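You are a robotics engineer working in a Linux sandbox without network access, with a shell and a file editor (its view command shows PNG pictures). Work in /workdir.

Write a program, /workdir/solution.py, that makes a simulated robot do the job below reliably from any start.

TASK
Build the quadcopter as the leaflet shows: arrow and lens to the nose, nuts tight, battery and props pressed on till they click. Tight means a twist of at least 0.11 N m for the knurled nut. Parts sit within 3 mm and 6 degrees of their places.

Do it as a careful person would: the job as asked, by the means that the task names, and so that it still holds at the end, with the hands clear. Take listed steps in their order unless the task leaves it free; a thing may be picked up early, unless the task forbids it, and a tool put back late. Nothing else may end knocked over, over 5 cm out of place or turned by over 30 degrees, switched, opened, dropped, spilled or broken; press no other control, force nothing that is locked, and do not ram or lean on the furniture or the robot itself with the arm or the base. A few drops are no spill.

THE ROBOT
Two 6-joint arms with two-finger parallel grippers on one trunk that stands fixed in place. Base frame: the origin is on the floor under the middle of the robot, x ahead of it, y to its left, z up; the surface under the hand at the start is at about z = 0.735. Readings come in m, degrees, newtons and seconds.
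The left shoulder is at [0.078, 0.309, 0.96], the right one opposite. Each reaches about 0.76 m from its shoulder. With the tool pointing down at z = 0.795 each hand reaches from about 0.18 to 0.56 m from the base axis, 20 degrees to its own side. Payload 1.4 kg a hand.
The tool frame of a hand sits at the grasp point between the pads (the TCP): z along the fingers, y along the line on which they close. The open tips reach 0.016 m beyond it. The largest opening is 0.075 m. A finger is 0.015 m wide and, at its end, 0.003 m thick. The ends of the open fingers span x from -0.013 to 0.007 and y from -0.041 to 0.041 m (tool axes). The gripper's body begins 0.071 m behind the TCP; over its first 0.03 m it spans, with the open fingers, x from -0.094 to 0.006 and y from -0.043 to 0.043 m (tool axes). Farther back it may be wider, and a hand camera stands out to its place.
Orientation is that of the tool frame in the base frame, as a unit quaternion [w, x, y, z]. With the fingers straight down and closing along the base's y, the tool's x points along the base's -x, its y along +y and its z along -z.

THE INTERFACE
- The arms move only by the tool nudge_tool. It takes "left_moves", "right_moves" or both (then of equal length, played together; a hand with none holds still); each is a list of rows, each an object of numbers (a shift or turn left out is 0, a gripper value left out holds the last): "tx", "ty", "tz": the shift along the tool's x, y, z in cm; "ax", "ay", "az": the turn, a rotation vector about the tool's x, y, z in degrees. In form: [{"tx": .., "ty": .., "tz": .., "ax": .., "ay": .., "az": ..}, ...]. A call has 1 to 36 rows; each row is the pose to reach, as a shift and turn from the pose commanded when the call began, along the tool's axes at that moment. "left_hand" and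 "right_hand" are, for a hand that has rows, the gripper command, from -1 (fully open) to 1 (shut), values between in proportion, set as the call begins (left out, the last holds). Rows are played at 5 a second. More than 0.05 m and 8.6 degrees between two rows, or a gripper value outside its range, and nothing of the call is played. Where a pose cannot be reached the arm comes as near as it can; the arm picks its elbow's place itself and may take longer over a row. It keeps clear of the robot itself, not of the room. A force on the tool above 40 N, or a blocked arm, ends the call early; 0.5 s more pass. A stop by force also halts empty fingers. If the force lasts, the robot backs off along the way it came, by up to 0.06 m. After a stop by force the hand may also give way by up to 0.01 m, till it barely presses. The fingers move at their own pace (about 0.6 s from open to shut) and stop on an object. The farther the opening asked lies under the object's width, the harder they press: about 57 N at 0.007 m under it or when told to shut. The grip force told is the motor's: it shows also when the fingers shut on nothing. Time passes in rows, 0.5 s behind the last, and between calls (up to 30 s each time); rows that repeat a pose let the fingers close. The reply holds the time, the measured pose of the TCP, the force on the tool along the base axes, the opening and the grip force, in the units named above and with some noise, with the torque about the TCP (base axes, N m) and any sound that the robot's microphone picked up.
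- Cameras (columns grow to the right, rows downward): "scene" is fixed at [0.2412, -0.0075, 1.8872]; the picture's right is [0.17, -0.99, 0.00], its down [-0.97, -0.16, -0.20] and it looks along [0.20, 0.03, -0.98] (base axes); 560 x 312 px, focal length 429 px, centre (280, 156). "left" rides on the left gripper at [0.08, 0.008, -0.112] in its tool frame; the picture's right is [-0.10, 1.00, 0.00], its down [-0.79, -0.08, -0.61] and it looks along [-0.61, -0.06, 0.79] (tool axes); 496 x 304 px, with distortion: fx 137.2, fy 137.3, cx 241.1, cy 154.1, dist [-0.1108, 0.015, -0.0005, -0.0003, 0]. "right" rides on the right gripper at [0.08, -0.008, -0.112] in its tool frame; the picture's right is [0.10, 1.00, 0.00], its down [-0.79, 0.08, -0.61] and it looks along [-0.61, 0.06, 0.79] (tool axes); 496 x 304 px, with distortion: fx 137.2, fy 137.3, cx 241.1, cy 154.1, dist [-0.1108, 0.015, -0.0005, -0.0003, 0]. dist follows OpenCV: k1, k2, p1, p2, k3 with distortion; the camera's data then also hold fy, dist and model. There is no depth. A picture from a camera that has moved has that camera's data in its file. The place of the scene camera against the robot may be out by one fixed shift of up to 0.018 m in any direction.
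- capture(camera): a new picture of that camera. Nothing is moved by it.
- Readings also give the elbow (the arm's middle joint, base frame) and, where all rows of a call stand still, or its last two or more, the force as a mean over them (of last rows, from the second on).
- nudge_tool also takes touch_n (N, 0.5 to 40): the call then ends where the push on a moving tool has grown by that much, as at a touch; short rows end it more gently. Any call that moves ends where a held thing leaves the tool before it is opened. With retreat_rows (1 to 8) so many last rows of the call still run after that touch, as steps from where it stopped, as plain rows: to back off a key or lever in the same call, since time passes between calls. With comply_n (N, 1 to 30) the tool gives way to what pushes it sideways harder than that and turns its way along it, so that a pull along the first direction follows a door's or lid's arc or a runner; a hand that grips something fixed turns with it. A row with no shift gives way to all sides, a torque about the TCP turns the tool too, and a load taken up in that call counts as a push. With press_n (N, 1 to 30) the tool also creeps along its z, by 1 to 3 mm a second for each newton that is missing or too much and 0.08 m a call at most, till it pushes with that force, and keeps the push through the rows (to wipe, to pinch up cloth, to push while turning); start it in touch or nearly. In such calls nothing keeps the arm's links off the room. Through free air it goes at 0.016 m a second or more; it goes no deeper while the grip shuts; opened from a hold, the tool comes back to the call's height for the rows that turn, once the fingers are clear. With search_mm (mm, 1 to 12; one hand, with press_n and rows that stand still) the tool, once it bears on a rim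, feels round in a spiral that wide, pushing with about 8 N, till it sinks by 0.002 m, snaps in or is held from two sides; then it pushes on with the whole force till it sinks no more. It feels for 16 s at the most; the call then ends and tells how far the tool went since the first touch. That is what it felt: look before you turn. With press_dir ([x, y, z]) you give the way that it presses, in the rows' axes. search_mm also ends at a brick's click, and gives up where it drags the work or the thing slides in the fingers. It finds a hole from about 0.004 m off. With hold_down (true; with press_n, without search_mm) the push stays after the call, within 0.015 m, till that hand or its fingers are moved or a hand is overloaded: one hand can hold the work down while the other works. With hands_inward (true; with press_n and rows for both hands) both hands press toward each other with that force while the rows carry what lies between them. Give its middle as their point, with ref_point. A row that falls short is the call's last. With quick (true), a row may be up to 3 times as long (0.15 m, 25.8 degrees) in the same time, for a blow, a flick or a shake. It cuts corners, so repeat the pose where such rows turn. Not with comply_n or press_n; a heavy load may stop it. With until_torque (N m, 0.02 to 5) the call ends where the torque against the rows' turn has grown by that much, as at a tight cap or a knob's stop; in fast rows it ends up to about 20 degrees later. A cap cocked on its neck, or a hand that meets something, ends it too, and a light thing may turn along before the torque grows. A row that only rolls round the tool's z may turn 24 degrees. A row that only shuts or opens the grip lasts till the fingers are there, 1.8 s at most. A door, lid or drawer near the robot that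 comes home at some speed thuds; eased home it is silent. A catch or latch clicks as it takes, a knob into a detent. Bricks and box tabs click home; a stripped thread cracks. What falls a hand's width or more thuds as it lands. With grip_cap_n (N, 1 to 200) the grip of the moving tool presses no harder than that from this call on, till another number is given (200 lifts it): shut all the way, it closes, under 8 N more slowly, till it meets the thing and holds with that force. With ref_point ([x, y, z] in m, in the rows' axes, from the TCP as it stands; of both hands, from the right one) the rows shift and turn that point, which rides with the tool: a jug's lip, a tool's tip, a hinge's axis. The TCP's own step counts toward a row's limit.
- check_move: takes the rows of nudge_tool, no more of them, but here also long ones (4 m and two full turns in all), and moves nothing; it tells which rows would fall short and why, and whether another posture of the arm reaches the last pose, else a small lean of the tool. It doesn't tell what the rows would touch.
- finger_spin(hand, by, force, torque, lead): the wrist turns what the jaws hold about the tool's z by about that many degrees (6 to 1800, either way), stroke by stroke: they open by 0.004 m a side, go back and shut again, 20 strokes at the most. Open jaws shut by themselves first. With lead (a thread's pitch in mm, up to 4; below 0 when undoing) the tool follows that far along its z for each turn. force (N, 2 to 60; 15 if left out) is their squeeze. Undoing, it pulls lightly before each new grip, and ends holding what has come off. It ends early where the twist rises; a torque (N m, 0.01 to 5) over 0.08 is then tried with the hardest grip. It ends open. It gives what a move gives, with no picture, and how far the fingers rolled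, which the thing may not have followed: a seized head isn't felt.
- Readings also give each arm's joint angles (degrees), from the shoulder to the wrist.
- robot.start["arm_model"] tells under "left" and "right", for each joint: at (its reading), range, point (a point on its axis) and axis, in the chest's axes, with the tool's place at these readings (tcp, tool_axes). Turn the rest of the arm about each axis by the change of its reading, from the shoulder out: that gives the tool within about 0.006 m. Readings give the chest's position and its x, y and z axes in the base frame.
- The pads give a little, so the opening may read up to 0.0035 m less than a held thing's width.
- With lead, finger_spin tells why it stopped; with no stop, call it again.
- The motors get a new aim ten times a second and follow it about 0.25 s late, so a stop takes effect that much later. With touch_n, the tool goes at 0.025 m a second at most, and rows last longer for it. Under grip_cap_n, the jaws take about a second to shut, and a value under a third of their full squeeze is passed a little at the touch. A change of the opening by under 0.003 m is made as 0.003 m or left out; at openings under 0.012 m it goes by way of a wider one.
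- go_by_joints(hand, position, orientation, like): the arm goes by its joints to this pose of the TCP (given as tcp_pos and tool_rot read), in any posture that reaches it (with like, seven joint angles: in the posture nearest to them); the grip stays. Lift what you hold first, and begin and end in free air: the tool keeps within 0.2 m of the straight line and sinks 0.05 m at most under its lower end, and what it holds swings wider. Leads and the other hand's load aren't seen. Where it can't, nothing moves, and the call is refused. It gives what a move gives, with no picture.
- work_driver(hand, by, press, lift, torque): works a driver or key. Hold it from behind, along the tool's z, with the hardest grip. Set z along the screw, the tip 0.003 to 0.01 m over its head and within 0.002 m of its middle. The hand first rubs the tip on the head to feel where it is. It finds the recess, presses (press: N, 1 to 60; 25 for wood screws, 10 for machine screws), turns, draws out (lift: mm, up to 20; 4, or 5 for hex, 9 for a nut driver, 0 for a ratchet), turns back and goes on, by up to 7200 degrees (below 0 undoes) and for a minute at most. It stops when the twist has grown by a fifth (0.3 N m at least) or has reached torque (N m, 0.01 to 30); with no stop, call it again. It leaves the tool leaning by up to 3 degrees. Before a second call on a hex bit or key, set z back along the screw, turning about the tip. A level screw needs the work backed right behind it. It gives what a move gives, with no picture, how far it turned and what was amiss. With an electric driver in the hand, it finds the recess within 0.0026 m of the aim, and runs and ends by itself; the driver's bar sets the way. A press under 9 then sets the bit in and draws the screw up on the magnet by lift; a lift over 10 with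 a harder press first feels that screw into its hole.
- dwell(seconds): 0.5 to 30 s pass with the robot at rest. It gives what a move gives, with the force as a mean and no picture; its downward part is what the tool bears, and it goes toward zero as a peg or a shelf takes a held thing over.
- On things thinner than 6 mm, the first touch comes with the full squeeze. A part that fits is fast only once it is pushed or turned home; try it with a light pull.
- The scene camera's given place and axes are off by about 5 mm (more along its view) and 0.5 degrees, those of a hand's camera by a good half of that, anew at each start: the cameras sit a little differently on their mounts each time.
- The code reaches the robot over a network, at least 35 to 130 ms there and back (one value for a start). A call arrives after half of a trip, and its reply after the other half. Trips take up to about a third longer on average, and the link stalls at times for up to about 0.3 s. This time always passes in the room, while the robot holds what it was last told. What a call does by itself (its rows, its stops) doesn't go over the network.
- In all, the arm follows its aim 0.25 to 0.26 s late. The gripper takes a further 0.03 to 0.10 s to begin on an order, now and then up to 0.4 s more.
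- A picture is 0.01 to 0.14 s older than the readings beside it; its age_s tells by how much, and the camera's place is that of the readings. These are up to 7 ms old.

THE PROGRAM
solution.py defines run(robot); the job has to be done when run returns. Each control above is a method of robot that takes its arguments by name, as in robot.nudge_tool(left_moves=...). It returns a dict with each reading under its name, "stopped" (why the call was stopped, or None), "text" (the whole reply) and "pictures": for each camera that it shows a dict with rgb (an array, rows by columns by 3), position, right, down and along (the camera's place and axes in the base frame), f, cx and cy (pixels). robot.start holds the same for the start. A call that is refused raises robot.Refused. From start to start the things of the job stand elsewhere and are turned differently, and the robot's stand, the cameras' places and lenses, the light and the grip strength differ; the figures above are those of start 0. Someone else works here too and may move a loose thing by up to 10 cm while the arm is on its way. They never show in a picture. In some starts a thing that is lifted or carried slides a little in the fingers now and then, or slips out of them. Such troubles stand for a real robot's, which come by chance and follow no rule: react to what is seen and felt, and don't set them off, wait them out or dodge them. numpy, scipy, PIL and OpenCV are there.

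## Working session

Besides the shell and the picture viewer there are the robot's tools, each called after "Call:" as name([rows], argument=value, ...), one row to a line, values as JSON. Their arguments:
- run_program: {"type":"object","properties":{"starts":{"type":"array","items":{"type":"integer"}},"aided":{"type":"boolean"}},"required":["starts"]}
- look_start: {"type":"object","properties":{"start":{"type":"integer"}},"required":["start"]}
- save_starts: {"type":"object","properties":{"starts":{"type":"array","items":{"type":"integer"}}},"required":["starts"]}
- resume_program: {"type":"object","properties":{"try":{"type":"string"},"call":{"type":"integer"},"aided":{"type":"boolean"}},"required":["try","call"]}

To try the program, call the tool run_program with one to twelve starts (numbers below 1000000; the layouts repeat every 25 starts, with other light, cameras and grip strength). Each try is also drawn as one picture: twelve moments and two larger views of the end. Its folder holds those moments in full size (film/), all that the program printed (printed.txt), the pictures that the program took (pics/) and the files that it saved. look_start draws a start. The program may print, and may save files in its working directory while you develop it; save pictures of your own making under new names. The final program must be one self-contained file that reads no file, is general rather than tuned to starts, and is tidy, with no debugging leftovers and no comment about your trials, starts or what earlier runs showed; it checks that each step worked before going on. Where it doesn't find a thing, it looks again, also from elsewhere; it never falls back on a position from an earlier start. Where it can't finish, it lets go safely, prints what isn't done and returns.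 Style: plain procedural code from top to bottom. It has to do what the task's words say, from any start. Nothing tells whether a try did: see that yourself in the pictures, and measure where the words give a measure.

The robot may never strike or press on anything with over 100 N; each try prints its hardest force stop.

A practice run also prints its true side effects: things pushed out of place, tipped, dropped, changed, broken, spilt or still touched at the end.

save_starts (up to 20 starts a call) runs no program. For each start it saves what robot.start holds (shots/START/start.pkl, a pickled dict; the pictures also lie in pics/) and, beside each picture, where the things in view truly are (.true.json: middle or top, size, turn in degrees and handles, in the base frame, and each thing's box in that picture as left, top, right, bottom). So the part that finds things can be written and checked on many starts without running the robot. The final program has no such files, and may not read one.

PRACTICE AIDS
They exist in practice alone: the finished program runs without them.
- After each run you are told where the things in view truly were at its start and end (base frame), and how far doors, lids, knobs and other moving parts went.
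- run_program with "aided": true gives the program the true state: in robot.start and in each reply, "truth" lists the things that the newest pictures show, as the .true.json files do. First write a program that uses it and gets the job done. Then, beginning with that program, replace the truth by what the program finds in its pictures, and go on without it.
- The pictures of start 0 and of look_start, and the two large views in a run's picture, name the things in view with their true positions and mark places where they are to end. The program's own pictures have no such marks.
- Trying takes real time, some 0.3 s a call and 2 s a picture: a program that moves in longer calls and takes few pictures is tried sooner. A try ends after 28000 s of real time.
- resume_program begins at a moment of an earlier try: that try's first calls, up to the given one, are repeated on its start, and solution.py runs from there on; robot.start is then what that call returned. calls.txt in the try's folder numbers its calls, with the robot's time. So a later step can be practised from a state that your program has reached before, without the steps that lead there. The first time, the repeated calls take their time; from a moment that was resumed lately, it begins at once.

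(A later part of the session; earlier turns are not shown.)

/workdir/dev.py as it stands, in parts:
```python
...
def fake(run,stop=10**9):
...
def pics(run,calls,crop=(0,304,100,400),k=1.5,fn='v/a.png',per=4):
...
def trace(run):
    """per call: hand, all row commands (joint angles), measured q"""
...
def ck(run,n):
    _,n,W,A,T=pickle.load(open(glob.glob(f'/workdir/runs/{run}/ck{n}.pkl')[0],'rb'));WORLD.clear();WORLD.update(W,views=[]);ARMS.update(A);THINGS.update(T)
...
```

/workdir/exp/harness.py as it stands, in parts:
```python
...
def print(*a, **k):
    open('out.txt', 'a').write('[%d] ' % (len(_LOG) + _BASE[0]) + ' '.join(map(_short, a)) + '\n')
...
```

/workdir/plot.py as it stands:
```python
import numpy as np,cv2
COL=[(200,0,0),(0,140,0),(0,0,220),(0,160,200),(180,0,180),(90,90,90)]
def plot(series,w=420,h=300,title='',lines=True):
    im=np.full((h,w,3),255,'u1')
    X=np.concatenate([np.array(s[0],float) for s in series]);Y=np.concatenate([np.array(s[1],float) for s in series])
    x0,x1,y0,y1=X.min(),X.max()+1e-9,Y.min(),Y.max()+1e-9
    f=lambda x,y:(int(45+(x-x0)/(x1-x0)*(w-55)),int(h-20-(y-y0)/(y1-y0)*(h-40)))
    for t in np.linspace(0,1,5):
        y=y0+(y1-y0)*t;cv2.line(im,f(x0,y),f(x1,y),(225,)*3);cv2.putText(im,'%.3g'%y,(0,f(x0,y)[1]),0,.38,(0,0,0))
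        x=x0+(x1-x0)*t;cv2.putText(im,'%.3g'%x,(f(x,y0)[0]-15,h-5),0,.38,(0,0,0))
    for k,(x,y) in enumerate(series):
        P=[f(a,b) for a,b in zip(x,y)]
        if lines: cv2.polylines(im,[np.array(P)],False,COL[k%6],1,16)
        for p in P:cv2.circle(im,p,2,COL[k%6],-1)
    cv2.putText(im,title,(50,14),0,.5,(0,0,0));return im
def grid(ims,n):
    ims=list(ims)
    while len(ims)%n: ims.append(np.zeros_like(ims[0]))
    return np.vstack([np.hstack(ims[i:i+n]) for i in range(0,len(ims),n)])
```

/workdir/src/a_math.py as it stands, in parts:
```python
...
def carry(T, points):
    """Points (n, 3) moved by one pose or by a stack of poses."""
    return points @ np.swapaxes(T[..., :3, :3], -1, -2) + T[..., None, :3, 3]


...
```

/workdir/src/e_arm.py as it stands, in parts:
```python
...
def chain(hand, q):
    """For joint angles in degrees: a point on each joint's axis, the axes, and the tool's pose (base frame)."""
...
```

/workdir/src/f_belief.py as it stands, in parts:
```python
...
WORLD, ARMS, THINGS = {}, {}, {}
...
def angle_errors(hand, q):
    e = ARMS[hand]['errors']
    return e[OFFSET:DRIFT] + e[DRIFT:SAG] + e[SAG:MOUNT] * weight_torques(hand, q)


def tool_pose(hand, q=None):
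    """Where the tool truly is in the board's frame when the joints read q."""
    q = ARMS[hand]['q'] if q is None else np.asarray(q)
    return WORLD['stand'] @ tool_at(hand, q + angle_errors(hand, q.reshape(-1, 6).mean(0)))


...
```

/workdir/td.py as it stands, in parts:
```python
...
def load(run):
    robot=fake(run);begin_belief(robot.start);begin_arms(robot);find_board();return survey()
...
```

View /workdir/runs/019_start47/film.png

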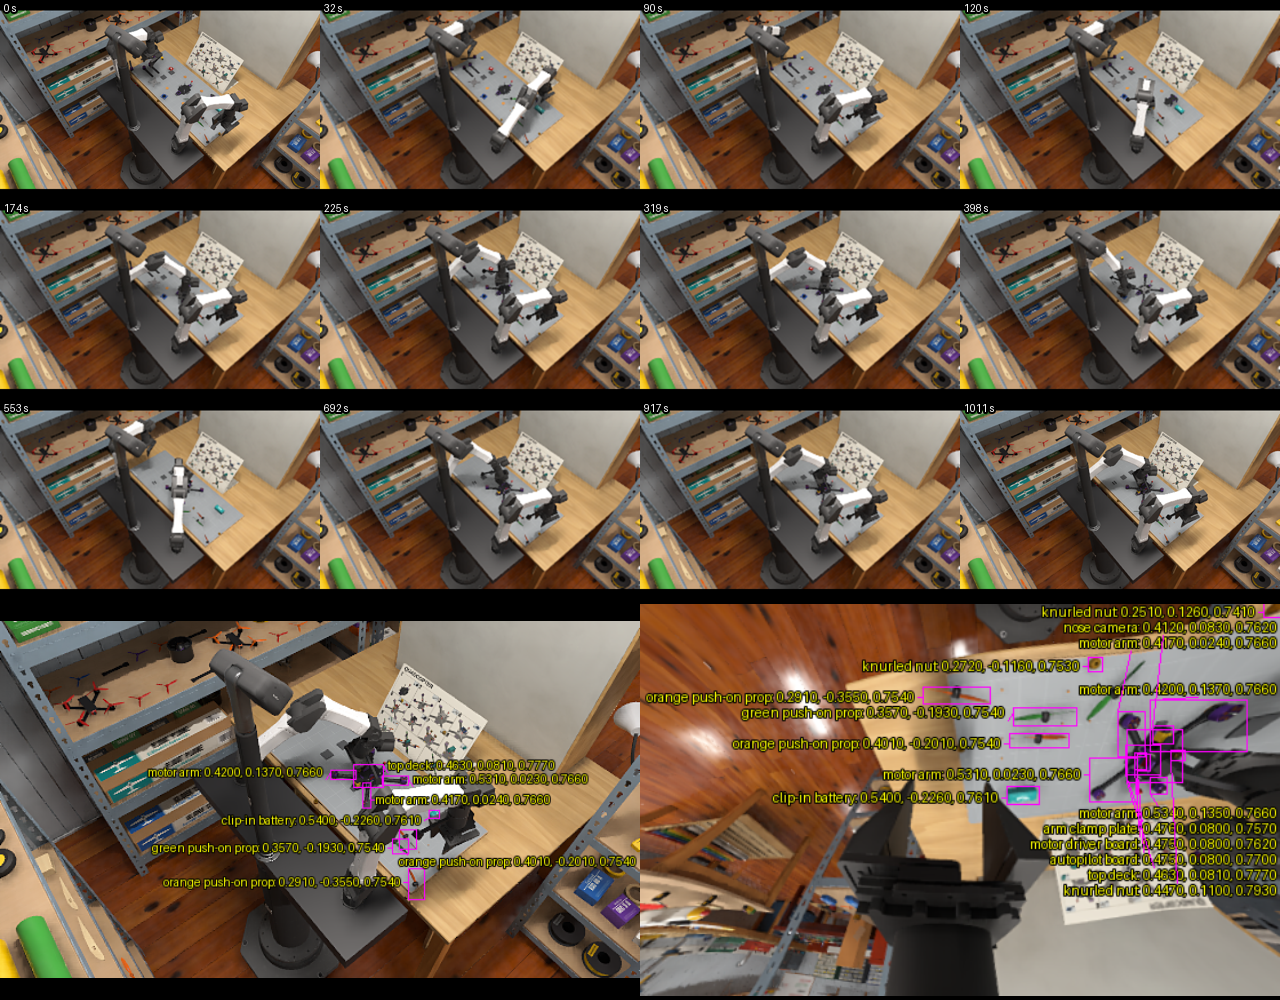

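```bash
cd /workdir
tail -22 runs/019_start47/calls.txt | cut -c1-200; python3 - <<'E'
from dev import *
r=fake('019_start47')
for c in (399,403,404,408,409,413):
    n,k,rep=r.log[c-312]
    print(c,n,{a:b for a,b in k.items() if 'moves' not in a},len(k.get('left_moves',[])))
print(r.log[403-312][2]['text'])
for i,(n,k,rep) in enumerate(r.log):
    if n=='capture' and 'truth' in rep:
        print(i+312,[(t['centre'],t['yaw'],t['tilt']) for t in rep['truth'] if 'nut' in t['name'] and t['centre'][2]>.78 or 'deck' in t['name']])
E
```

```text
404 928.0 s nudge_tool
405 935.6 s nudge_tool
406 943.4 s nudge_tool
407 944.2 s nudge_tool
408 944.3 s capture
409 946.3 s nudge_tool
410 954.1 s nudge_tool
411 961.9 s nudge_tool
412 962.9 s nudge_tool
413 963.0 s capture
414 964.9 s nudge_tool
415 972.7 s nudge_tool
416 981.0 s nudge_tool
417 981.8 s nudge_tool
418 981.9 s capture
419 983.9 s nudge_tool
420 991.7 s nudge_tool
421 1000.0 s nudge_tool
422 1000.7 s nudge_tool
423 1000.8 s capture
424 1002.8 s nudge_tool
425 1010.6 s nudge_tool
399 nudge_tool {'left_hand': 0.36} 6
403 capture {'camera': 'left'} 0
404 nudge_tool {'left_hand': 0.36} 6
408 capture {'camera': 'left'} 0
409 nudge_tool {'left_hand': 0.36} 6
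413 capture {'camera': 'left'} 0
taken
314 [([0.463, 0.079, 0.777], -90.0, 0)]
316 [([0.463, 0.079, 0.777], -90.0, 0)]
321 [([0.463, 0.079, 0.777], -90.0, 0), ([0.408, -0.098, 0.791], -10.0, 1)]
323 [([0.463, 0.079, 0.777], -90.0, 0), ([0.449, 0.112, 0.827], -11.0, 1)]
325 [([0.463, 0.079, 0.777], -90.0, 0), ([0.447, 0.112, 0.808], -11.0, 0)]
334 [([0.461, 0.081, 0.778], -89.0, 1), ([0.446, 0.109, 0.798], -13.0, 0)]
339 [([0.462, 0.08, 0.777], -90.0, 0), ([0.445, 0.109, 0.798], -16.0, 0)]
344 [([0.461, 0.081, 0.777], -90.0, 0), ([0.446, 0.11, 0.798], -20.0, 0)]
346 [([0.461, 0.081, 0.777], -90.0, 0), ([0.446, 0.11, 0.798], -20.0, 0)]
348 [([0.462, 0.08, 0.777], -91.0, 0), ([0.447, 0.109, 0.797], -100.0, 0)]
353 [([0.463, 0.081, 0.777], -91.0, 0), ([0.447, 0.109, 0.797], 76.0, 0)]
358 [([0.463, 0.08, 0.777], -91.0, 0), ([0.447, 0.109, 0.796], -103.0, 0)]
363 [([0.463, 0.08, 0.777], -91.0, 0), ([0.447, 0.109, 0.796], 54.0, 0)]
368 [([0.463, 0.081, 0.777], -92.0, 0), ([0.447, 0.11, 0.795], -148.0, 0)]
373 [([0.463, 0.081, 0.777], -92.0, 0), ([0.447, 0.11, 0.795], 9.0, 0)]
378 [([0.463, 0.081, 0.777], -93.0, 0), ([0.447, 0.11, 0.795], 168.0, 0)]
383 [([0.463, 0.081, 0.777], -92.0, 0), ([0.447, 0.11, 0.794], -34.0, 0)]
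388 [([0.462, 0.081, 0.777], -92.0, 0), ([0.447, 0.11, 0.794], 124.0, 0)]
393 [([0.462, 0.081, 0.777], -92.0, 0), ([0.447, 0.11, 0.793], -76.0, 0)]
398 [([0.462, 0.081, 0.777], -92.0, 0), ([0.447, 0.11, 0.793], 79.0, 0)]
403 [([0.463, 0.081, 0.777], -92.0, 0), ([0.447, 0.11, 0.793], -18.0, 0)]
408 [([0.462, 0.081, 0.777], -92.0, 0), ([0.447, 0.11, 0.793], -18.0, 0)]
413 [([0.462, 0.081, 0.777], -92.0, 0), ([0.447, 0.11, 0.793], -30.0, 0)]
418 [([0.463, 0.081, 0.777], -92.0, 0), ([0.447, 0.11, 0.793], -30.0, 0)]
423 [([0.463, 0.081, 0.777], -92.0, 0), ([0.447, 0.11, 0.793], -30.0, 0)]
```

```bash
cd /workdir && cat dry.py ed.py; grep -h SOUND runs/*/out.txt | head; python3 - <<'E'
from dev import *
import collections
S=collections.Counter();keys=set()
for f in glob.glob('runs/*/log.pkl'):
    try: log=pickle.load(open(f,'rb'))[1]
    except Exception as e: continue
    try:
        for n,k,r in log:
            if isinstance(r,dict):
                keys|=set(r)
                if r.get('stopped'): S[r['stopped'][:100]]+=1
    except Exception as e: pass
print(S,keys)
r=fake('019_start47');print(r.log[402-312][2]['text'])
E
```

```text
# runs the current solution.py against an old log (open loop) to catch exceptions
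import sys,os
exec(open('/workdir/dev.py').read())
os.makedirs('/tmp/dry',exist_ok=True);os.chdir('/tmp/dry')
if os.path.exists('out.txt'): os.remove('out.txt')
g={};exec(open('/workdir/solution.py').read(),g)
if len(sys.argv)>2: exec(sys.argv[2],g)
g['run'](fake(sys.argv[1]));print(open('out.txt').read()[-2500:])
def sub(f,a,b):
    f='/workdir/src/'+f if '/' not in f else f
    s=open(f).read(); assert s.count(a)==1,(f,a,s.count(a)); open(f,'w').write(s.replace(a,b))
def func(f,name,new):
    """replace a whole top-level function"""
    import re
    f='/workdir/src/'+f if '/' not in f else f
    s=open(f).read();m=re.search(r'^def %s\(.*?(?=^\S|\Z)'%name,s.replace('\n)','\n )'),re.S|re.M)
    i=s.index('def %s('%name);j=i+1
    m=re.search(r'\n\n\n(?=\S)',s[i:]);j=i+m.start()+1 if m else len(s)
    open(f,'w').write(s[:i]+new.strip('\n')+'\n'+s[j:] if new.strip() else s[:i]+s[j+2:])
Counter({'stopped in row 6 (left hand): the held thing left the tool; the commanded pose is now the measured o': 1, 'stopped in row 3 (left hand): the arm was blocked; the commanded pose is now the measured one': 1}) {'right_joint angles', 'chest axes', 'right_ft_torque', 'right_grip_force', 'right_wrist_force', 'taken', 'left_mean force', 'left_ft_torque', 'stopped', 'time_s', 'the left forearm leant on something, up to 16 N', 'left_tool_rot', 'the left forearm leant on something, up to 12 N', "right joints allow a turn about the tool's z of", 'chest position', 'left_grip_force', 'stopped in row 6 (left hand)', 'left_elbow', 'right_elbow', 'left_joint angles', 'stops so far', 'pictures', 'right_tcp_pos', 'left_tcp_pos', "left joints allow a turn about the tool's z of", 'truth', 'left_opening', 'left_wrist_force', 'text', 'right_mean force', 'right_tool_rot', 'stopped in row 3 (left hand)',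 'right_opening'}
time_s: 925.9
left_tcp_pos: [0.4516, 0.1121, 0.8041]
left_tool_rot: [0.092, 0.872, 0.434, -0.206]
left_wrist_force: [-1.6, 0.6, 0.4]
left_mean force: [-1.12, 0.24, -0.12]
left_ft_torque: [0.03, -0.05, 0.06]
left_opening: 0.0158
left_grip_force: 10.4
left_joint angles: [21.5, 49.2, 0.0, 74.7, 64.8, 65.2, -107.5]
left_elbow: [0.2649, 0.2189, 1.133]
right_tcp_pos: [0.3253, -0.3702, 0.9953]
right_tool_rot: [0.048, 0.13, 0.99, -0.005]
right_wrist_force: [-0.5, 0.2, 0.1]
right_mean force: [-0.28, -0.08, 0.54]
right_ft_torque: [0.0, 0.01, 0.01]
right_opening: 0.0601
right_grip_force: 0.1
right_joint angles: [-14.8, 5.1, 0.0, 95.1, 74.3, 90.0, 0.1]
right_elbow: [0.102, -0.311, 1.2232]
left joints allow a turn about the tool's z of: [0.0, -230.0]
chest position: [0.0001, -0.0, 0.9601]
chest axes: [[1.0, 0.0, 0.0], [0.0, 1.0, 0.0], [0.0, 0.0, 1.0]]
stops so far: 1
```

```bash
cd /workdir && python3 - <<'E'
from dev import *
for f in sorted(glob.glob('runs/*/log.pkl')):
    try:
        log=pickle.load(open(f,'rb'))[1]
        for i,(n,k,r) in enumerate(log):
            if isinstance(r,dict) and ('leant' in r['text'] or r.get('stopped')):
                print(f,i+1,n,[l for l in r['text'].splitlines() if 'leant' in l or 'stopped' in l],r['left_joint angles'],r['left_tcp_pos'],r['right_tcp_pos'])
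    except Exception as e: print(f,'x')
E
```

```text
runs/006_start28/log.pkl x
runs/007_start28/log.pkl x
runs/008_start28/log.pkl x
runs/009_start28/log.pkl x
runs/012_start28/log.pkl 46 nudge_tool ['stopped in row 6 (left hand): the held thing left the tool; the commanded pose is now the measured one'] [-30.3, 67.6, 0.0, 41.1, 50.3, 80.9, 16.4] [0.5631, 0.5497, 0.8032] [0.322, -0.368, 1.0008]
runs/018_start47/log.pkl 130 nudge_tool ['the left forearm leant on something, up to 16 N'] [-52.1, 54.3, 0.0, 64.7, 77.7, 82.4, 8.7] [0.3083, 0.5725, 0.8321] [0.3243, -0.3706, 0.9959]
runs/018_start47/log.pkl 132 nudge_tool ['the left forearm leant on something, up to 12 N', 'stopped in row 3 (left hand): the arm was blocked; the commanded pose is now the measured one'] [-51.8, 55.2, 0.0, 66.1, 76.3, 82.5, 8.7] [0.3071, 0.5686, 0.821] [0.3243, -0.3705, 0.9959]
```

```bash
cd /workdir && python3 - <<'E'
from dev import *
ck('018_start47',154)
tr=trace('018_start47')
for c in range(126,136):
    if c in tr:
        h,cmd,q,rep=tr[c];P,A,T=chain(h,q+angle_errors(h,q));P=carry(WORLD['stand'],P)
        print(c,h,P[2]*1e3,P[3]*1e3,P[4]*1e3,tool_pose(h,q)[:3,3]*1e3,cmd[-1]-q,rep['left_wrist_force'], max(carry(WORLD['stand'],chain(h,x+angle_errors(h,x))[0])[3,1] for x in cmd))
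print(WORLD['stand'])
pics('018_start47',[129,131],crop=(0,304,0,496),k=1.5,per=2)
E
sed -n 1,200p runs/018_start47/out.txt | grep -n -E '^\[1(2[4-9]|3[0-9])\]'
```

```text
126 left [-218.69  109.57  362.27] [-19.23   2.48 251.05] [ 12.69 -14.31 186.43] [ 45.16 -46.14  20.53] [-0.06  0.07 -0.32  0.21  0.02  0.09] [-1.3, 0.5, -0.5] 0.002566030528134533
127 left [-231.7   116.89  381.75] [-20.61   3.72 302.66] [ 11.37 -13.03 238.06] [ 44.03 -44.73  72.17] [ 0.1   0.21 -0.72  0.05 -0.05  0.01] [-1.0, 0.2, -0.2] 0.003203147408599491
130 left [-283.05  408.11  366.03] [-132.    599.04  300.04] [-142.38  584.61  228.2 ] [-168.14  501.74   79.67] [ 0.13  1.04  0.18 -0.57 -0.36 -0.05] [0.6, 0.8, 0.6] 0.6033897155345531
132 left [-280.58  409.32  362.55] [-130.22  597.32  287.25] [-141.37  582.07  215.7 ] [-169.25  497.72   68.4 ] [ 0.13  4.1   0.83 -4.62 -0.03 -0.09] [-0.2, -0.5, -0.2] 0.5986537934084806
135 left [-268.86  421.44  335.07] [-125.47  598.18  226.31] [-137.42  582.11  155.07] [-168.2   496.82    8.89] [-0.08 -0.57 -0.11  0.21 -0.2  -0.02] [0.2, 0.5, -0.3] 0.598673857804493
[[ 1.   -0.02 -0.01 -0.47]
 [ 0.02  1.   -0.   -0.08]
 [ 0.01 -0.    1.   -0.75]
 [ 0.    0.    0.    1.  ]]
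49:[124]    down (0.55 0.86 1.3 0.18 0.06 -0.03) (-2.2 -0.15 -0.23)
50:[125]    down (1.3 -0.28 -0.52 -0.14 -0.43 0.06) (-1.1 0.37 -0.11)
51:[128] seated? 81 0.83 (1.4 -1.0 -0.43 0.95 -0.63 -0.14)
52:[129] MARK arm 4 t=277 real=324
53:[129] PLAN arm 4 left 0 1 2.0 16.0 17.3 10.0
54:[131] there? 123 0.94 0.67 ((0.68 8.1 (0.08 0.71)))
55:[132] cut short: stopped in row 3 (left hand): the arm was blocked; the commanded pose is now the measured one
56:[135] down (0.17 0.14 1.8 -0.06 -0.19 0.20) (0.19 0.50 -0.30) gap 16.0 (-52 62 67 69 83 8.6)
57:[139] lifted (144 0.82 1.6) (0.98 0.32 -0.29 -0.10 0.69 -0.50) 15.2 (2.5 0.85)
```

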